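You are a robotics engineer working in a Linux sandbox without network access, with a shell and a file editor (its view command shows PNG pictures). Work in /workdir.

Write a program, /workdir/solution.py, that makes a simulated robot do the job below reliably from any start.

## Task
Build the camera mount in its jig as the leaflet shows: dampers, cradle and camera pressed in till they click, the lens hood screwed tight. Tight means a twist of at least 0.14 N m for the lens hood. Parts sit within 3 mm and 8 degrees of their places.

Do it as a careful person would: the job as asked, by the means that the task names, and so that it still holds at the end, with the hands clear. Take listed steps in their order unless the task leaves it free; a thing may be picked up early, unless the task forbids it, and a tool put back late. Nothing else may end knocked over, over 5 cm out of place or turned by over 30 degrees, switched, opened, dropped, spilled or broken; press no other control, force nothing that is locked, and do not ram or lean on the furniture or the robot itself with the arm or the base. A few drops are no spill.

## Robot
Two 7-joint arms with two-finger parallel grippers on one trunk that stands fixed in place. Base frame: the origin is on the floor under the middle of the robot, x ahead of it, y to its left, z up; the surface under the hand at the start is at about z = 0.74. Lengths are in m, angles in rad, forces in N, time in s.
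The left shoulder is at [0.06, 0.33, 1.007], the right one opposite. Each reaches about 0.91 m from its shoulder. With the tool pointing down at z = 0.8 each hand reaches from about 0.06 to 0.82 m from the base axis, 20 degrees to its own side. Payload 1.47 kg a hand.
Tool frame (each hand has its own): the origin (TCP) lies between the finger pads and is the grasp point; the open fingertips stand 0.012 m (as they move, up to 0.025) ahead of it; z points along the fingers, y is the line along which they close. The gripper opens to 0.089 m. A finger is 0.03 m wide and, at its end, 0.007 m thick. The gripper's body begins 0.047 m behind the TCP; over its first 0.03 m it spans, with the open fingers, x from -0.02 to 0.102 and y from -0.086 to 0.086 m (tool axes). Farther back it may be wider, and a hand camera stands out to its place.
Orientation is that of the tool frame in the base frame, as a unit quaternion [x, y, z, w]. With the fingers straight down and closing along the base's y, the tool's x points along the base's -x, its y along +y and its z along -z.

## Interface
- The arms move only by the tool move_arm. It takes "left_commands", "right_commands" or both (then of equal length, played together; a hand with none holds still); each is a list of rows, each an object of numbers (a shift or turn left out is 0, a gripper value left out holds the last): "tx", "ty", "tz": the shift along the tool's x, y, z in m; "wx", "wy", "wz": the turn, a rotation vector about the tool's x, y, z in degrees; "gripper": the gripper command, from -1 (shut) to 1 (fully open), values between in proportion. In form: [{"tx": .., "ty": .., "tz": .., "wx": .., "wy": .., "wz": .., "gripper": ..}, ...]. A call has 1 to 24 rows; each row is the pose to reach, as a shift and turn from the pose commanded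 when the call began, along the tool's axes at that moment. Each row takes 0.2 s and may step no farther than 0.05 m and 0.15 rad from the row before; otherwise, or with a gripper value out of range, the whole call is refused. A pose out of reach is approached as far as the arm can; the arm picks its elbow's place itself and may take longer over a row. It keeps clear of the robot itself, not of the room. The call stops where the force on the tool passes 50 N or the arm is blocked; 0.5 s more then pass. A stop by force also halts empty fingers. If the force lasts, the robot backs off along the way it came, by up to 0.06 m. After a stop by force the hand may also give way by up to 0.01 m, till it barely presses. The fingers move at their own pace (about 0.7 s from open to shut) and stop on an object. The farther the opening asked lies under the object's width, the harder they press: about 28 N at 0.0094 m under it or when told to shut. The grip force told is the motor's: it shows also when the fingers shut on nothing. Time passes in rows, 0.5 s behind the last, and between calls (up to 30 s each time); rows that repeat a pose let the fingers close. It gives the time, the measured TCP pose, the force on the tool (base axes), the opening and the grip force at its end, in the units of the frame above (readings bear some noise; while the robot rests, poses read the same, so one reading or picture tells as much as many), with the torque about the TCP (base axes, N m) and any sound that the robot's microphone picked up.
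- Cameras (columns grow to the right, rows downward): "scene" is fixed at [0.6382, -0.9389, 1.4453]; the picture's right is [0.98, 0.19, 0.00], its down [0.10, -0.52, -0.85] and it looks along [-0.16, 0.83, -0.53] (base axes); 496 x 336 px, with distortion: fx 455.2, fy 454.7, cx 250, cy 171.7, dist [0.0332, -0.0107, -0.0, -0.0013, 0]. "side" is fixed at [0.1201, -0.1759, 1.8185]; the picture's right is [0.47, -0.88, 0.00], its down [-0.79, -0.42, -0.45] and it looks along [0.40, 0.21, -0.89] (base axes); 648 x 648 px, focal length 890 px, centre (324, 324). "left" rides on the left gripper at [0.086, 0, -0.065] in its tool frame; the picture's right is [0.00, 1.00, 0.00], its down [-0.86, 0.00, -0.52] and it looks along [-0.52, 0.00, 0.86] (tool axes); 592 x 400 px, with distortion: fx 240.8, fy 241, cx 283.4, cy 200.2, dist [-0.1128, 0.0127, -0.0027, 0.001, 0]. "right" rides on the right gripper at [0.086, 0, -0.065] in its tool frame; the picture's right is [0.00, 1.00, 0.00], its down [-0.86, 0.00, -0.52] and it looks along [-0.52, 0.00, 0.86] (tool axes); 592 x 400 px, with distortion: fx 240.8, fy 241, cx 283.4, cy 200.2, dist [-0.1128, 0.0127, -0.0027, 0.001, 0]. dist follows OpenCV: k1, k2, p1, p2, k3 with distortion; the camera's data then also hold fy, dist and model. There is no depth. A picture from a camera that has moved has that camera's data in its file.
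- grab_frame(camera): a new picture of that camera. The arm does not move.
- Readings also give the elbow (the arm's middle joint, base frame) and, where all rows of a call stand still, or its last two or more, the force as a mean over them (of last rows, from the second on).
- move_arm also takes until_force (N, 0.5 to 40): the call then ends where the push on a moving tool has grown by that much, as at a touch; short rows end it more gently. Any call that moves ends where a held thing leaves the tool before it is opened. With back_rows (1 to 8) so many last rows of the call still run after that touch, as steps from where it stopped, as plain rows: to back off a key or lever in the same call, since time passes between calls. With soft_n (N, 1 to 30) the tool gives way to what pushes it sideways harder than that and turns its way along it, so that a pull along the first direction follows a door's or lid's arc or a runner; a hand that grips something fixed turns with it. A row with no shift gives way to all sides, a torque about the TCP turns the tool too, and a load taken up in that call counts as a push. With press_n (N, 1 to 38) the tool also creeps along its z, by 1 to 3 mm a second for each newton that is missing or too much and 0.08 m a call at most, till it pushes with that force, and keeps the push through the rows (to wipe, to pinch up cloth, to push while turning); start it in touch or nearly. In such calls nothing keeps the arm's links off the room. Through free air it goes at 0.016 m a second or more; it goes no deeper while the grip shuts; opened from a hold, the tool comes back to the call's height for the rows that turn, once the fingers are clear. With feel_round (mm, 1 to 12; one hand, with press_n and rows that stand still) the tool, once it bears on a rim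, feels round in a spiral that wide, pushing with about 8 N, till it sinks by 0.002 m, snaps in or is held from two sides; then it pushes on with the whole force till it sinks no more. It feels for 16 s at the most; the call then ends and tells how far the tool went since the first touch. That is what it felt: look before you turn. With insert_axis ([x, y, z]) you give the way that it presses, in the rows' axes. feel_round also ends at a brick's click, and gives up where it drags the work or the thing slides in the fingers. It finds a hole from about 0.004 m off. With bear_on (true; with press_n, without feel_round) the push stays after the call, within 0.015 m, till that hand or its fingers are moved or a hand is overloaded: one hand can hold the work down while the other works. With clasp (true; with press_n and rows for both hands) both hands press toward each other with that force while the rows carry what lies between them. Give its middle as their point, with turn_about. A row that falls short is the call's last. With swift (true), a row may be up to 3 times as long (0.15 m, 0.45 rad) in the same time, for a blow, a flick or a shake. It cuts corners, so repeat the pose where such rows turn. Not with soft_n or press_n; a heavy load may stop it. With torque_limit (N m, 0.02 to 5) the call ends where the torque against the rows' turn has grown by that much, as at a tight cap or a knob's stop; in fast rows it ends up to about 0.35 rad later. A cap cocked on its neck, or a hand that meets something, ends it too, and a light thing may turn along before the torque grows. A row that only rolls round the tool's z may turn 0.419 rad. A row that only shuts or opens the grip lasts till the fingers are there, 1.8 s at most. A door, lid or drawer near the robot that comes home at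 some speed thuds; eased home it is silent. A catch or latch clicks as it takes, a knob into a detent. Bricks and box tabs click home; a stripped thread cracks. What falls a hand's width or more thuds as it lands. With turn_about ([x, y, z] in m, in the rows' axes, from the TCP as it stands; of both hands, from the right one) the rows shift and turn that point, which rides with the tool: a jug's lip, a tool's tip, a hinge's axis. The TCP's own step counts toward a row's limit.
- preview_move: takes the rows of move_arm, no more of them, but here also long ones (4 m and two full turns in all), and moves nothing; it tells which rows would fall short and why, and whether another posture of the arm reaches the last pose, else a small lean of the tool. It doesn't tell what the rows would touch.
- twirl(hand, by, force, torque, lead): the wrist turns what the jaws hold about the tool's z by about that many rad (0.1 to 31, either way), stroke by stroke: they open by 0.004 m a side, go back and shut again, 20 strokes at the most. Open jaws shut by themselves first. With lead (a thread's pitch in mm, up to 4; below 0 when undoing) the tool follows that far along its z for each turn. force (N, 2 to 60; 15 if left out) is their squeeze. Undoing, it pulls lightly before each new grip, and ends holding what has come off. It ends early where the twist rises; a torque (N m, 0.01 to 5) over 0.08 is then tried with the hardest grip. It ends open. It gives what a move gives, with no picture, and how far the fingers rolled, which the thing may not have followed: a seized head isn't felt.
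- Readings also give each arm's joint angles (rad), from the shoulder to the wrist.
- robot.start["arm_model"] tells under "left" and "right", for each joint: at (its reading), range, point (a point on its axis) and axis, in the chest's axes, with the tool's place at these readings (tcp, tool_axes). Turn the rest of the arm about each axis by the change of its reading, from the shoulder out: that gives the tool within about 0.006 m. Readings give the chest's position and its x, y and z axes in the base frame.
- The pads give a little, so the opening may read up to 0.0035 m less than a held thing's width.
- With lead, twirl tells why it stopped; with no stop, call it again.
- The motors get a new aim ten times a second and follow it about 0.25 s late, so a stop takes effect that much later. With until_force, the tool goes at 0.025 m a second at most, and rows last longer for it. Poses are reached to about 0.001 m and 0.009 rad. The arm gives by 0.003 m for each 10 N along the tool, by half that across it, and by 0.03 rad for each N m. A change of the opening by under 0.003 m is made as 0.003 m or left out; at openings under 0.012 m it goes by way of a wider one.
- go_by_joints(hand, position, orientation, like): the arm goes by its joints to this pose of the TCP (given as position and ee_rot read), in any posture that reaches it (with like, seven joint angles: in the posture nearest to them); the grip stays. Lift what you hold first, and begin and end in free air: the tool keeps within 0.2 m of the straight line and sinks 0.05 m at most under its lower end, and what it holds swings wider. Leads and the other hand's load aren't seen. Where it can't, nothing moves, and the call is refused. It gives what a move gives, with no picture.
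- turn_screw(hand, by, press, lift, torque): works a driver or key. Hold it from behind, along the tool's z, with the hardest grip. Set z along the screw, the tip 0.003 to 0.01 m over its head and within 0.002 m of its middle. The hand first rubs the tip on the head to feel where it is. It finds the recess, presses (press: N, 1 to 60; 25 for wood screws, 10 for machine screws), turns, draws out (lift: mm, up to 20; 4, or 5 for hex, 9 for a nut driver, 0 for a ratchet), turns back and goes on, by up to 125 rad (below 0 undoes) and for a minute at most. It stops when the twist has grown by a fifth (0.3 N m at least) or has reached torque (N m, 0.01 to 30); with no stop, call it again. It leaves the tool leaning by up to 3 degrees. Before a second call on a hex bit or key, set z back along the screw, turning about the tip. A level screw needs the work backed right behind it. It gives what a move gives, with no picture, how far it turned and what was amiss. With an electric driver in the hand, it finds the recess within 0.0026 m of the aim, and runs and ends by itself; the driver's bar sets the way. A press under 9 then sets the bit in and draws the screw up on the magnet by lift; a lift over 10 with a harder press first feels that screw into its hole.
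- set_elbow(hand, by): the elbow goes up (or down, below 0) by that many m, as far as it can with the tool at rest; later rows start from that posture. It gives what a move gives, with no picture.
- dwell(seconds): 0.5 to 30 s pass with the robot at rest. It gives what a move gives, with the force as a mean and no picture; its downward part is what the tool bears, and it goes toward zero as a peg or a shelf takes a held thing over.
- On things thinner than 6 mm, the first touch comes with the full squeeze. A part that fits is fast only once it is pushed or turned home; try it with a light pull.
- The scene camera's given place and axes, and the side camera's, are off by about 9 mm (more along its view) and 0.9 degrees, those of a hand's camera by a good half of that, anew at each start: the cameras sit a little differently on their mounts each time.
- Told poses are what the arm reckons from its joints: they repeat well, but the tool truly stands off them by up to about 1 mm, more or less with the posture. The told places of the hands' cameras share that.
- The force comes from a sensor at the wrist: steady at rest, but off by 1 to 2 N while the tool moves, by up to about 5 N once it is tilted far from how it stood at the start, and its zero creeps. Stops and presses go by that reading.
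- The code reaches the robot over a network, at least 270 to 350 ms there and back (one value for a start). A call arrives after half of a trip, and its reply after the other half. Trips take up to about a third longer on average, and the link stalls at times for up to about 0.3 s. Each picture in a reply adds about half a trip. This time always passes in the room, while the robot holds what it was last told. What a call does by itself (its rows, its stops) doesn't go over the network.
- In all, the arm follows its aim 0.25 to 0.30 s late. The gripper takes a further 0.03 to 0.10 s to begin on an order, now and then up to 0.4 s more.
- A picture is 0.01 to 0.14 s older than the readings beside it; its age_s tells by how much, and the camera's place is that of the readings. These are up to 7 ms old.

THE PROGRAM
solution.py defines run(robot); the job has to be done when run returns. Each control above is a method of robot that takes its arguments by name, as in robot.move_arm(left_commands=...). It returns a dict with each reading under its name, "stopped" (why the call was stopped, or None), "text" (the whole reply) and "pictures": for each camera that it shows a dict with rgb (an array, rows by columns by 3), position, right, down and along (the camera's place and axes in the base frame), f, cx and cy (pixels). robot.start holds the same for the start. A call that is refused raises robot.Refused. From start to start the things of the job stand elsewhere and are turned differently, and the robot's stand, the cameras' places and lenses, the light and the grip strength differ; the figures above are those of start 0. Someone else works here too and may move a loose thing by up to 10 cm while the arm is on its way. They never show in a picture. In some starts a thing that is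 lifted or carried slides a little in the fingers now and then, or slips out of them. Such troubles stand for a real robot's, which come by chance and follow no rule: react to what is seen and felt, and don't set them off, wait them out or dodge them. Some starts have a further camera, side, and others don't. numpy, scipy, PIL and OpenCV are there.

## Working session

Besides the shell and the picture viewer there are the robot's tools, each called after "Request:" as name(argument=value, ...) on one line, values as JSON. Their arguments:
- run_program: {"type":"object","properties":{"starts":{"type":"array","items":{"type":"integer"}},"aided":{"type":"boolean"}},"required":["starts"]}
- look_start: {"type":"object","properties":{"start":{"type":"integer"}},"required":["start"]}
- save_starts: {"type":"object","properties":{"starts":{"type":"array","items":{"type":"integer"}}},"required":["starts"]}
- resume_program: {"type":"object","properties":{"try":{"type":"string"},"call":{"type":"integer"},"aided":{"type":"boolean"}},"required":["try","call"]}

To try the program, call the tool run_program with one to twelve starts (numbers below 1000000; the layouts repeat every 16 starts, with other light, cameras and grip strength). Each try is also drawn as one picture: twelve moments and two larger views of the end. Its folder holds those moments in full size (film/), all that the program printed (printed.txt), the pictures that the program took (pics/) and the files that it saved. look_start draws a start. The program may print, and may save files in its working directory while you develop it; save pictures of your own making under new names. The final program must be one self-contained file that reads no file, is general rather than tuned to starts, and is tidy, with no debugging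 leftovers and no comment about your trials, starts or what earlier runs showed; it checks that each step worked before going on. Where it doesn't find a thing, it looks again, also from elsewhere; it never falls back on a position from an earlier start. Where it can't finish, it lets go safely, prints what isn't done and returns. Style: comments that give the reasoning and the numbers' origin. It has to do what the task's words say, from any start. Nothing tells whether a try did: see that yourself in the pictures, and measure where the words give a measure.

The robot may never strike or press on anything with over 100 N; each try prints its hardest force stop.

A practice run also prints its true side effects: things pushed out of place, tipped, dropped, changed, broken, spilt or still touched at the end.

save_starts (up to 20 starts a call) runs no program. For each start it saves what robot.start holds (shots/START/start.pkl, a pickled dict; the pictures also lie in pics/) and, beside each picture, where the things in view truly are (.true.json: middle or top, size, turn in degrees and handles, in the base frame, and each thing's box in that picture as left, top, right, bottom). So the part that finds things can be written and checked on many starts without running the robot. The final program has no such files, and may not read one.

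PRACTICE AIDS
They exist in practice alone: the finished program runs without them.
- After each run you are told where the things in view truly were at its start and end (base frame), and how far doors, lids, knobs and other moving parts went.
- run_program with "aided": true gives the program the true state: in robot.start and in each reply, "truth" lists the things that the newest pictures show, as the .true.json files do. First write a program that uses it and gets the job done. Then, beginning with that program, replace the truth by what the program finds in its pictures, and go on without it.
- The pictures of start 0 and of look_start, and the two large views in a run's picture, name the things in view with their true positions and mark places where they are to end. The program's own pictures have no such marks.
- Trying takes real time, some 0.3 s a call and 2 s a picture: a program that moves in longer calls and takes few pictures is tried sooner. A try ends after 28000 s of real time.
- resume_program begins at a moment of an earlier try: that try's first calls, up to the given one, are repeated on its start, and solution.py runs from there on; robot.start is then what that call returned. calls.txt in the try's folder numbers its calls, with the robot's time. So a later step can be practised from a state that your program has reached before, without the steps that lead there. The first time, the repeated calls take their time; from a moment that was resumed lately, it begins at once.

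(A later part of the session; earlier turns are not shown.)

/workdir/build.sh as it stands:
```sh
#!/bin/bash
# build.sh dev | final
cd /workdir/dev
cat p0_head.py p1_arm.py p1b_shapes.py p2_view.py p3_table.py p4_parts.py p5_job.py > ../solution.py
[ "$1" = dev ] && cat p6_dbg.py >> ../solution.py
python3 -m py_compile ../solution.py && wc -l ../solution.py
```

```bash
cd /workdir; ./build.sh final; awk 'length>120' solution.py; wc solution.py; python -m pyflakes solution.py 2>&1 | head; diff final_036.py solution.py | head -150
```

```text
1735 ../solution.py
 1735 11299 88059 solution.py
python3.13: No module named pyflakes
1130c1130
<         """Whether a pose is in reach, clear of all things, and has a free line of sight to the target."""
---
>         """Whether a pose is in reach and clear of all things, and nothing tall stands in its line of sight."""
1134c1134
<                 and self.table.room(sight) > 0 and arm.posture(T) is not None)
---
>                 and self.table.room(sight[sight[:, 2] > self.table.level + CLEAR]) > 0 and arm.posture(T) is not None)
1158c1158,1161
<         """Three pictures with each hand from 0.43 m up, well over the leaflet; other ones after each setback."""
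---
>         """Four pictures with each hand from 0.43 m up, well over the leaflet; other ones after each setback.
> 
>         They show each spot that a hand can reach at least twice, unhidden by the fingers.
>         """
1159a1163
>         aims = ((0.55, 0.3, 30), (0.38, 0.26, 18), (0.36, 0.06, 15), (0.58, 0.06, 34))          # x, y and pitch
1162,1163c1166
<                                                         180 + 300 * shift, pitch, 0.43, 0)
<                                           for x, y, pitch in ((0.55, 0.3, 30), (0.42, 0.18, 20), (0.58, 0.06, 34))])
---
>                                                         180 + 300 * shift, pitch, 0.43, 0) for x, y, pitch in aims])
1174,1177c1177,1180
<     def take_stock(self, views):
<         """Note the loose parts, and all things' heights, from a survey's six pictures and any closer ones."""
<         self.leads = {kind: self.sighted(kind, views) for kind in KINDS}
<         self.table.note(views[:6], self.known())
---
>     def take_stock(self, views, close=()):
>         """Note the loose parts and all things' heights from a survey; closer pictures help to sight the parts."""
>         self.leads = {kind: self.sighted(kind, [*views, *close]) for kind in KINDS}
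>         self.table.note(views, self.known())
1208c1211,1212
<         leaflet = table.find_rectangle(views, "pale", 0, [], (0, 0.04, 0.21), (-0.02, 0.04, 0.235), range(-45, 46, 3))
---
>         # The leaflet shows pale for 80 mm and more behind its foot; a row of fixtures has gaps within that.
>         leaflet = table.find_rectangle(views, "pale", 0, [], (0, 0.08, 0.21), (-0.02, 0.04, 0.235), range(-45, 46, 3))
1215c1219
<         heights = []
---
>         heights, close = [], []
1217c1221
<             self.plate, close = self.calibrate(arm, self.plate)
---
>             self.plate, pictures = self.calibrate(arm, self.plate)
1219c1223
<             views += close
---
>             close += pictures
1222c1226
<         self.leaflet = fit([("pale", LEAFLET, [])], views[:6], self.leaflet, (15, 15, 0.01, 0.01, 0.01, 4), reach=8)[0]
---
>         self.leaflet = fit([("pale", LEAFLET, [])], views, self.leaflet, (15, 15, 0.01, 0.01, 0.01, 4), reach=8)[0]
1224c1228
<         self.take_stock(views)
---
>         self.take_stock(views, close)
```

```bash
cd /workdir; sed -n 1,560p solution.py
```

```text
"""Build the mapping-camera mount in its jig: four dampers, cradle, camera, lens hood.

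Each hand camera is first calibrated on the hanger plate.  Every part is then found by
colour and shape, measured by fitting its model to close pictures, gripped with a grasp
that is checked for reach and clearance, measured again in the hand, and pressed home
(or screwed tight) under force control.  Lengths are in m, forces in N, angles in degrees
unless they are joint angles; poses are 4 x 4 matrices in the base frame.
"""
import functools
import itertools
from dataclasses import dataclass, replace

import cv2
import numpy as np
from scipy import ndimage
from scipy.spatial.transform import Rotation

MM = 0.001
UP = np.array([0.0, 0.0, 1.0])
SIDE = {"left": 1, "right": -1}
OTHER = {"left": "right", "right": "left"}


class Setback(Exception):
    """A step went wrong in a way that looking again and retrying may mend."""


# ---------------------------------------------------------------- poses

def pose(position=(0, 0, 0), rotation=np.eye(3)):
    T = np.eye(4)
    T[:3, :3], T[:3, 3] = rotation, position
    return T


def inv(T):
    return pose(-T[:3, :3].T @ T[:3, 3], T[:3, :3].T)


def apply(T, points):
    return np.asarray(points) @ T[:3, :3].T + T[:3, 3]


def moved(T, pieces):
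    return [apply(T, piece) for piece in pieces]


def shifted(T, by):
    return pose(T[:3, 3] + by, T[:3, :3])


def unit(v):
    return v / np.maximum(np.linalg.norm(v, axis=-1, keepdims=True), 1e-12)


def rot(vector):
    """Rotation matrix of a rotation vector in rad."""
    return cv2.Rodrigues(np.array(vector, float))[0]


def rotvec(R):
    return Rotation.from_matrix(R).as_rotvec()


def about(axis, degrees):
    return rot(np.radians(degrees) * np.eye(3)["xyz".index(axis)])


def swing(a, b):
    """The least rotation that takes the unit vector a to b."""
    axis = np.cross(a, b)
    if np.linalg.norm(axis) < 1e-9:
        axis = np.cross(a, np.eye(3)[np.argmin(np.abs(a))])
    return rot(unit(axis) * np.arccos(np.clip(a @ b, -1, 1)))


def angle(a, b):
    return np.degrees(np.arccos(np.clip(unit(a) @ unit(b), -1, 1)))


def near(A, B, distance, degrees):
    miss = inv(A) @ B
    return np.linalg.norm(miss[:3, 3]) < distance and np.linalg.norm(rotvec(miss[:3, :3])) < np.radians(degrees)


def wrap(degrees, period=360):
    return (degrees + period / 2) % period - period / 2


DOWN = np.diag([-1.0, 1.0, -1.0])   # fingers down, closing along y, hand camera toward the robot


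def attitude(yaw, pitch=0):
    """The tool pointing down, turned by yaw and pitched about its closing line (> 0: camera side up)."""
    return about("z", yaw) @ DOWN @ about("y", pitch)


def yaw_and_lean(R):
    """Split a tool orientation into a yaw and the lean (rotation vector) that rides with it."""
    level = swing(R[:, 2], -UP) @ R @ DOWN
    yaw = np.degrees(np.arctan2(level[1, 0], level[0, 0]))
    return yaw, rotvec(about("z", -yaw) @ R @ DOWN)


def between(A, B, turn, s):
    """The pose a share s of the way from A to B, with the yaw changing by `turn` in all."""
    (yaw, lean_a), (_, lean_b) = yaw_and_lean(A[:3, :3]), yaw_and_lean(B[:3, :3])
    R = about("z", yaw + s * turn) @ rot(lean_a + s * (lean_b - lean_a)) @ DOWN
    return pose(A[:3, 3] + s * (B[:3, 3] - A[:3, 3]), R)


# ---------------------------------------------------------------- the arms

FULL_GAP = 0.0888                       # what the open fingers read


def fingertip(gap):
    """How far the fingertips stand ahead of the TCP: 12 mm open, 25 mm at most.

    They swing on links 55 mm long, which stand parallel to the tool at a gap of 18 mm.
    """
    return np.sqrt(0.055 ** 2 - (gap / 2 - 0.009) ** 2) - 0.030


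def camera_pose(picture):
    axes = np.array([picture[key] for key in ("right", "down", "along")]).T
    return pose(picture["position"], Rotation.from_matrix(axes).as_matrix())


class Arm:
    """One arm: its kinematics, its readings and its moves."""

    def __init__(self, robot, name):
        self.robot, self.name, self.side = robot, name, SIDE[name]
        self.reply = robot.start
        model, chest = robot.start["arm_model"][name], np.array(robot.start["chest position"])
        self.q0 = np.array(model["at"])
        self.points = np.array(model["point"]) + chest
        self.axes = unit(np.array(model["axis"]))
        self.tool0 = pose(model["tcp"] + chest, Rotation.from_matrix(np.array(model["tool_axes"]).T).as_matrix())
        self.shoulder = self.points[0]
        self.clicked = self.popped = False      # whether a part was heard to click in, or to pop out
        self.told_mount = inv(self.tool) @ camera_pose(robot.start["pictures"][name])
        self.mount = self.told_mount    # the camera's place on the hand, till it is calibrated
        self.table_colour = None
        self.parked = False
        self.load = None                # the part in the fingers

    # -- readings

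    def read(self, key):
        return np.array(self.reply[f"{self.name}_{key}"], float)

    @property
    def tool(self):
        return pose(self.read("position"), Rotation.from_quat(self.read("ee_rot")).as_matrix())

    @property
    def joints(self):
        return self.read("joint angles")

    @property
    def gap(self):
        return float(self.read("finger_gap"))

    @property
    def force(self):
        return self.read("mean force" if f"{self.name}_mean force" in self.reply else "wrist_force")

    # -- kinematics

    def forward(self, q):
        """The tool's pose and each joint's point and axis at the joint angles q."""
        R, t = np.eye(3), np.zeros(3)
        points, axes = np.empty((7, 3)), np.empty((7, 3))
        for i, change in enumerate(q - self.q0):
            points[i], axes[i] = R @ self.points[i] + t, R @ self.axes[i]
            R = R @ rot(self.axes[i] * change)
            t = points[i] - R @ self.points[i]
        return pose(t, R) @ self.tool0, points, axes

    def jacobian(self, q):
        T, points, axes = self.forward(q)
        return T, np.vstack([np.cross(axes, T[:3, 3] - points).T, axes.T])

    def bearing(self, T):
        return np.degrees(np.arctan2(T[1, 3] - self.shoulder[1], T[0, 3] - self.shoulder[0]))

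    def roll(self, T):
        """How far the hand is turned from having its camera on the far side, where joint 7 reads 0."""
        return wrap(yaw_and_lean(T[:3, :3])[0] - self.bearing(T) - 180)

    def stretch(self, T):
        """From the shoulder to the wrist, which lies 0.247 behind the TCP; the straight arm has 0.724."""
        return np.linalg.norm(T[:3, 3] - 0.247 * T[:3, 2] - self.shoulder)

    def strain(self, T):
        """A cost: 1 for each 90 degrees of roll, 15 mm near full stretch or 10 degrees across the chest."""
        return (abs(self.roll(T)) / 90 + max(0, self.stretch(T) - 0.68) / 0.015
                + max(0, -self.side * self.bearing(T) - 35) / 10)

    def posture(self, T):
        """Joint angles that reach T with the elbow straight up (joint 3 at 0), or None.

        The bounds keep 7 mm short of the stretched arm (joint 4), away from the straight
        wrist (joint 6) and 0.2 rad inside the roll's range: at that limit the arm would
        swing its elbow far round, toward the robot itself.
        """
        if self.stretch(T) > 0.72:
            return None
        q = np.r_[-self.side * np.radians(self.bearing(T)), 0.5, 0, 1.6, 0, 1.1, self.side * np.radians(self.roll(T))]
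        free = [0, 1, 3, 4, 5, 6]
        for _ in range(25):
            now, J = self.jacobian(q)
            miss = np.r_[T[:3, 3] - now[:3, 3], rotvec(T[:3, :3] @ now[:3, :3].T)]
            if np.abs(miss).max() < 2e-4:
                q[6] = (q[6] + np.pi) % (2 * np.pi) - np.pi
                easy = 0.65 < q[3] < 2.75 and abs(q[4]) < 1.9 and 0.35 < q[5] < 2.7 and abs(q[6]) < 2.85
                return q if easy else None
            J = J[:, free]
            step = np.linalg.solve(J.T @ J + 1e-5 * np.eye(6), J.T @ miss)
            q[free] += step / max(1, np.abs(step).max() / 0.4)
        return None

    def turn_between(self, A, roll, B):
        """The change of yaw from A (reached with joint 7 at `roll`) to B that stays within its range."""
        q = self.posture(B)
        change = wrap(yaw_and_lean(B[:3, :3])[0] - yaw_and_lean(A[:3, :3])[0])
        if q is None:
            return change
        wanted = self.side * np.degrees(q[6] - roll) + self.bearing(B) - self.bearing(A)
        return wanted + wrap(change - wanted)

    def viewpoint(self, target, yaw, pitch, distance, above, aside=0.0):
        """The tool pose that puts a target `distance` from the camera, `above` (degrees) and `aside` off its axis."""
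        R = attitude(yaw, pitch)
        return pose(target - R @ apply(self.mount, about("x", above) @ [aside, 0, distance]), R)

    # -- moves

    def call(self, control, **arguments):
        self.reply = getattr(self.robot, control)(**arguments)
        self.parked = False
        self.clicked |= "snap" in str(self.reply.get("heard"))
        self.popped |= "pop" in str(self.reply.get("heard"))
        return self.reply["stopped"]

    def unhindered(self, stopped, expected=None):
        """Any stop but the expected one is a setback: a bump, or a part that left the fingers."""
        if stopped and not (expected and expected in stopped):
            raise Setback(f"the {self.name} arm was stopped ({stopped})")

    def rows(self, steps, **options):
        """Play poses that are given relative to the commanded pose; returns why the call stopped."""
        rows = [dict(zip(("tx", "ty", "tz", "wx", "wy", "wz"),
                         map(float, np.r_[S[:3, 3], np.degrees(rotvec(S[:3, :3]))]))) for S in steps]
        return self.call("move_arm", **{self.name + "_commands": rows}, **options)

    def nudge(self, by, step=2 * MM, **options):
        """Shift the commanded pose (base axes), whatever load bends the arm at the moment."""
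        by = self.tool[:3, :3].T @ by
        n = int(np.clip(np.ceil(np.linalg.norm(by) / step), 1, 22))
        return self.rows([pose(by * min(i / n, 1)) for i in range(1, n + 3)], **options)

    def feel(self, by, step=2 * MM):
        """Shift slowly and stop at a touch (3.5 N: the moving sensor errs by 2); tells whether there was one."""
        stopped = self.nudge(by, step, until_force=3.5)
        self.unhindered(stopped, "as was asked")
        return bool(stopped)

    def line(self, goal, step=0.035):
        """Go straight to a pose through free air, easing in and out.

        An arm that starts out bent by a load misses by that bend, so it may take a second go.
        """
        for _ in range(2):
            start = origin = self.tool
            turn = self.turn_between(start, self.joints[6], goal)
            lean = np.linalg.norm(yaw_and_lean(goal[:3, :3])[1] - yaw_and_lean(start[:3, :3])[1])
            # Rows may step 0.05 m and 0.15 rad; a call holds 24 rows and here stays under half a turn.
            n = 1 + int(max(np.linalg.norm(goal[:3, 3] - start[:3, 3]) / step, (abs(np.radians(turn)) + lean) / 0.14))
            shares = np.cumsum(np.r_[0.5, np.ones(n - 1), 0.5]) / n
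            for part in np.array_split(shares, len(shares) // 21 + 1):
                path = [between(start, goal, turn, s) for s in part]
                self.unhindered(self.rows([inv(origin) @ T for T in path]))
                origin = path[-1]
            if near(self.tool, goal, 6 * MM, 3.5):
                return
        raise Setback(f"the {self.name} arm fell short of its goal")

    def settle(self, goal):
        """Make up a small miss.  The joints move in steps worth about 1 mm, so less than 0.7 mm is let be."""
        for _ in range(2):
            if not near(self.tool, goal, 0.7 * MM, 0.6):
                self.line(goal, 0.01)

    def grip(self, gap):
        """Open to that gap; 0 shuts with the full squeeze."""
        command = float(np.clip(2 * gap / FULL_GAP - 1, -1, 1))
        self.call("move_arm", **{self.name + "_commands": [{"gripper": command}]})

    def by_joints(self, goal):
        """Go to a pose and into the easy posture for it, whatever posture the arm has drifted into."""
        self.unhindered(self.call("go_by_joints", hand=self.name, position=goal[:3, 3].tolist(),
                                  orientation=Rotation.from_matrix(goal[:3, :3]).as_quat().tolist(),
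                                  like=self.posture(goal).tolist()))

    def lift_elbow(self):
        """The arm picks its elbow's place itself, and lets it sink bit by bit as the hand rolls to and fro.

        Joint 3 tells how far it has swung to the side; it is put back up from 65 degrees on.
        """
        if abs(np.sin(self.joints[2])) > 0.9:
            self.call("set_elbow", hand=self.name, by=0.2)

    def look(self):
        """A picture, with the tool's pose at that moment; the camera's place follows from the calibration."""
        picture = self.robot.grab_frame(camera=self.name)["pictures"][self.name]
        return View(picture, self, camera_pose(picture) @ inv(self.told_mount))


# ---------------------------------------------------------------- shapes
# A solid is a list of convex pieces, each given by its corner points.  The sizes (in mm
# here) are measured from pictures; a part's frame has its origin in its middle, z up.

def block(xs, corners):
    return np.array([(x, y, z) for x in xs for y, z in corners]) * MM


def prism(outline, low, high):
    return np.vstack([np.c_[outline, np.full(len(outline), z)] for z in (low, high)]) * MM


def slab(length, width, low, high, corner=0.0):
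    turn = np.radians([q * 90 + a for q in range(4) for a in (np.linspace(0, 90, 6) if corner else [45])])
    way = np.c_[np.cos(turn), np.sin(turn)]
    signs = np.repeat([[1, 1], [-1, 1], [-1, -1], [1, -1]], len(turn) // 4, axis=0)
    return prism(signs * [length / 2 - corner, width / 2 - corner] + corner * way, low, high)


def lathed(*profile):
    """A round piece from (radius, height) pairs."""
    turn = np.arange(32) * np.pi / 16
    return np.vstack([np.c_[r * np.cos(turn), r * np.sin(turn), np.full(32, z)] for r, z in profile]) * MM


BALL, COLLAR = -2.5, 7                  # heights of a damper's ball and of its upper collar's top
DAMPER = [lathed((3.2, -20), (3.2, -12)), lathed((7.3, -12), (7.3, -10)),
          lathed(*[(9.2 * np.cos(a), BALL + 9.5 * np.sin(a)) for a in np.linspace(-0.8, 0.8, 7)]),
          lathed((7.3, 5), (7.3, COLLAR)), lathed((3.5, COLLAR), (3.5, 14.5), (2, 19.5))]
CRADLE = [slab(108, 58, -6.5, -3.5, 7), slab(64, 46, -3.5, 6.5)]
BODY, BODY_TOP = [slab(57.6, 39.6, -26, 8)], [slab(57.6, 39.6, 7.9, 8)]
BARREL, NOSE, LENS = [lathed((17.3, 8), (17.3, 22))], [lathed((15, 22), (15, 26))], [lathed((12.4, 26))]
HOOD = [lathed((19.3, -9), (20.3, 9))]  # its shaded foot shows a little narrower than it is
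PLATE = [slab(122, 78, -4, 0, 9)]       # its frame lies on its top face
CLAMPS = [slab(72, 100, -20, 2), slab(144, 56, -20, 2)]     # where the jig hides the plate's edge
JIG = CLAMPS + [slab(123, 79, -20, 0, 9), slab(171, 117, -26, -19.5)]       # with the plate in it
PLATE_HEIGHT = 25.5 * MM
# The leaflet is a tent; its frame lies in the middle of its front foot, x pointing back.
LEAFLET = [np.array([(x, y, z) for y in (-210, 210) for x, z in ((0, 0), (128, 265), (189, 0))]) * MM]


def leaflet_steps(swell):
    """The leaflet as a stair of boxes, `swell` mm larger all round."""
    return [block((z * 128 / 265 - swell, 189 + swell), list(itertools.product((-210 - swell, 210 + swell),
                                                                               (0, z + 10 + swell))))
            for z in range(0, 265, 10)]


def fingers(gap, swell=0.0):
    """Both fingers with their links in the tool frame, tips first, `swell` mm larger all round."""
    tip, half = fingertip(gap) / MM, gap / 2 / MM
    return [block((-15 - swell, 15 + swell),
                  [(side * (half + y), tip + z) for y, z in ((-swell, front + swell), (a + swell, front + swell),
                                                              (b + swell, back), (-swell, back))])
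            for front, back, a, b in ((0, -18, 7.3, 7.3), (-18, -41, 8.2, 8.2), (-41, -52, 15, 20), (-52, -72, 27, 42))
            for side in (-1, 1)]


# Behind the fingers: the linkage's root, the body with the wrist, the hand camera and its arm.
HAND = [block(xs, [(y, z) for y in (-half, half) for z in zs])
        for xs, half, zs in (((-20, 20), 62, (-58, -85)), ((-40, 40), 62, (-85, -160)), ((-62, 45), 45, (-140, -260)),
                             ((62, 109), 22, (-45, -95)), ((40, 109), 14, (-95, -175)))]


def skin(pieces, spacing):
    """Points all over the boxes that bound the pieces."""
    points = []
    for piece in pieces:
        ticks = [np.linspace(a, b, int((b - a) / spacing) + 2) for a, b in zip(piece.min(0), piece.max(0))]
        grid = np.stack(np.meshgrid(*ticks, indexing="ij"), -1)
        shell = np.ones(grid.shape[:3], bool)
        shell[1:-1, 1:-1, 1:-1] = False
        points.append(grid[shell])
    return np.vstack(points)


@functools.lru_cache
def hand_skin(gap_mm):
    return np.vstack([skin(fingers(gap_mm * MM), 4 * MM), skin(HAND, 9 * MM)])


# ---------------------------------------------------------------- pictures

def disc(radius):
    return cv2.getStructuringElement(cv2.MORPH_ELLIPSE, (2 * int(radius) + 1,) * 2)


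class View:
    """A hand camera's picture, with its geometry and its colours told apart."""

    def __init__(self, picture, arm, tool):
        self.arm, self.tool, self.gap = arm, tool, arm.gap
        self.focal, self.centre = np.array([picture["f"], picture["fy"]]), np.array([picture["cx"], picture["cy"]])
        self.dist = np.array(picture["dist"], float)
        self.size = np.array(picture["rgb"].shape[1::-1])
        self.maps = self.colour_maps(picture["rgb"].astype(np.float32))
        self.fingers = moved(self.tool, fingers(self.gap, 0.7))
        self.hand = self.mask(moved(self.tool, fingers(self.gap, 4)))
        self.hand[350:] = True          # the palm

    def colour_maps(self, rgb):
        """Maps that are near 0 on the table and near 1 on what they are named for.

        Colours are taken relative to the table's, which takes out exposure and colour cast.
        In ln(red / blue) the camera's body then reads 0.07, paper 0.11, the fixtures 0.17.
        A damper has 0.68 more blue than red; the plate is 0.3 as light as the table.
        """
        smooth = cv2.GaussianBlur(rgb, (0, 0), 1.0)
        above_fingers = smooth[:240:3, ::3].reshape(-1, 3) + 1
        if self.arm.table_colour is not None:           # in close pictures, other things may outweigh the table
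            ratio = above_fingers / self.arm.table_colour
            alike = (np.ptp(np.log(ratio), axis=1) < 0.05) & (ratio[:, 1] > 0.6)
            above_fingers = above_fingers[alike] if alike.mean() > 0.1 else self.arm.table_colour[None]
        self.arm.table_colour = np.median(above_fingers, axis=0)
        r, g, b = np.moveaxis(rgb / self.arm.table_colour, 2, 0)
        warmth = np.log((smooth[..., 0] / self.arm.table_colour[0] + 0.03)
                        / (smooth[..., 2] / self.arm.table_colour[2] + 0.03))
        light = (r + g + b) / 3
        return {"blue": np.maximum(b - r, 0) / 0.68, "red": np.maximum(np.minimum(r - b, r + 2 * b - 3 * g), 0),
                "orange": np.maximum(np.minimum(r - b, 3 * (g - b)) - 0.1, 0), "dark": (1 - light) / 0.7,
                "light": light, "warmth": warmth, "pale": np.minimum(np.abs(warmth), 0.1) / 0.1}

    @property
    def camera(self):
        return self.tool @ self.arm.mount

    @property
    def eye(self):
        return self.camera[:3, 3]

    def pinhole(self, points):
        P = apply(inv(self.camera), points)
        return P[..., :2] / np.maximum(P[..., 2:], 1e-3)

    def project(self, points):
        """Pixels of points; those beyond the lens's field land far outside the picture."""
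        x, y = np.moveaxis(self.pinhole(points), -1, 0)
        k1, k2, p1, p2, k3 = self.dist
        r = np.minimum(x * x + y * y, 5)
        scale = 1 + r * (k1 + r * (k2 + r * k3))
        return self.centre + self.focal * np.stack([x * scale + 2 * p1 * x * y + p2 * (r + 2 * x * x),
                                                    y * scale + 2 * p2 * x * y + p1 * (r + 2 * y * y)], -1)

    def rays(self, pixels):
        """Unit directions of sight, in the base frame."""
        pixels = np.asarray(pixels, float)
        flat = cv2.undistortPointsIter(((pixels - self.centre) / self.focal).reshape(-1, 1, 2), np.eye(3), self.dist,
                                       None, None, (cv2.TERM_CRITERIA_COUNT, 25, 0)).reshape(-1, 2)
        return unit(np.c_[flat, np.ones(len(flat))] @ self.camera[:3, :3].T).reshape(pixels.shape[:-1] + (3,))

    def inside(self, pixels, margin=3):
        return ((pixels > margin) & (pixels < self.size - 1 - margin)).all(-1)

    @staticmethod
    def sample(image, pixels, order=1):
        return ndimage.map_coordinates(image, [pixels[..., 1], pixels[..., 0]], order=order, mode="nearest")

    def hulls(self, pieces):
        """For each convex piece, the corners that bound it in this view, in order, and their pinhole coordinates.

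        What lies behind the camera, or less than 20 mm before it, is cut off.
        """
        for piece in pieces:
            depth = apply(inv(self.camera), piece)[:, 2:] - 0.02
            front = depth[:, 0] > 0
            if front.any():
                a, b = piece[front][:, None], depth[front][:, None]
                cuts = a + (piece[~front] - a) * b / (b - depth[~front])
                piece = np.vstack([piece[front], cuts.reshape(-1, 3)])
                flat = self.pinhole(piece)
                order = cv2.convexHull(flat.astype(np.float32), returnPoints=False)[:, 0]
                yield piece[order], flat[order]

    def covers(self, pieces, points, margin=0.0):
        """Which points lie, in the picture, within any of the pieces or `margin` pixels round them."""
        flat, covered = self.pinhole(points), np.zeros(np.shape(points)[:-1], bool)
        for _, corners in self.hulls(pieces):
            outward = unit(np.roll(corners, -1, 0) - corners) @ [[0, -1], [1, 0]]
            covered |= (flat @ outward.T - (corners * outward).sum(1)).max(-1) < margin / self.focal[0]
        return covered

    def mask(self, pieces, margin=0):
        """The pixels that the pieces fill, and `margin` more round them."""
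        filled = np.zeros(self.size[::-1], np.uint8)
        for corners, _ in self.hulls(pieces):
            # Straight edges are bent by the lens, so each is drawn in eight parts.
            rim = np.linspace(corners, np.roll(corners, -1, 0), 8, endpoint=False, axis=1).reshape(-1, 3)
            cv2.fillPoly(filled, [np.clip(np.round(self.project(rim)), -3e4, 3e4).astype(np.int32)], 1)
        return cv2.dilate(filled, disc(margin)) > 0

    def pixel(self, level):
        """The size in mm of a pixel on that level."""
        return (self.eye[2] - level) / self.focal[0] / MM

    def tallest(self, level):
        """For each pixel, how tall (mm) a thing of its colour can be.

        Those are the fixtures, the hood, a damper or the cradle, and the camera.  The blur drops
        thin fringes of mixed colour and narrow shadows, which would pass for the camera's grey and black.
        """
        warmth, light, tall = self.maps["warmth"], self.maps["light"], np.zeros(self.size[::-1], np.float32)
        grey = ((warmth > 0.045) & (warmth < 0.125)) | ((light < 0.46) & (np.abs(warmth) < 0.35))
        for height, blur, mask in ((14, 1, warmth > 0.06), (19, 0.3, self.maps["orange"] > 0.3),
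                                   (41, 0.3, (self.maps["red"] > 0.3) | (self.maps["blue"] > 0.35)),
                                   (53, 3.5 / self.pixel(level), grey)):
            mask = (cv2.GaussianBlur(mask.astype(np.float32), (0, 0), blur) > 0.6).astype(np.uint8)
            tall[cv2.morphologyEx(mask, cv2.MORPH_CLOSE, disc(2.5 * blur)) > 0] = height
        return tall

    def outline(self, pieces, hiding=()):
        """Points every 2 pixels along a solid's outline, with their pixels and outward normals there."""
        points, tangents = [np.empty((0, 3))], [np.empty((0, 3))]
        for i, (corners, flat) in enumerate(self.hulls(pieces)):
            steps = np.roll(corners, -1, 0) - corners
            lengths = np.minimum(np.linalg.norm(np.roll(flat, -1, 0) - flat, axis=1) * self.focal[0], 2000)
            along = np.interp(np.arange(1, lengths.sum(), 2), np.r_[0, np.cumsum(lengths)], np.arange(len(flat) + 1))
            side = along.astype(int)
            spots = corners[side] + steps[side] * (along - side)[:, None]
            free = ~self.covers(pieces[:i] + pieces[i + 1:], spots, 0.5) & ~self.covers(hiding, spots, 2)
            points.append(spots[free])
            tangents.append(unit(steps[side][free]))
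        points, tangents = np.vstack(points), np.vstack(tangents)
        seen = self.inside(self.project(points))
        points, pixels = points[seen], self.project(points[seen])
        return points, pixels, unit(self.project(points + 0.1 * MM * tangents[seen]) - pixels) @ [[0, -1], [1, 0]]

    def edges(self, name, pixels, normals, reach):
        """How far along each normal the map falls most steeply, and that slope (per pixel)."""
        t = np.arange(-reach - 2, reach + 2.1, 0.5)
        profile = self.sample(self.maps[name], pixels[:, None] + t[:, None] * normals[:, None])
        slope = -2 * ndimage.gaussian_filter1d(profile, 1.5, axis=1, order=1)
        best = 4 + (slope * np.exp(-0.3 * (t / reach) ** 2))[:, 4:-4].argmax(1)
        a, b, c = (slope[np.arange(len(best)), best + k] for k in (-1, 0, 1))
        return t[best] + 0.5 * np.clip((a - c) / np.minimum(2 * (a - 2 * b + c), -1e-9), -1, 1), b


def fit(layers, views, T, spread, axes=np.eye(3), reach=8, calibrate=False):
    """Move a model from the pose T till its outlines lie on the edges in the pictures.
```

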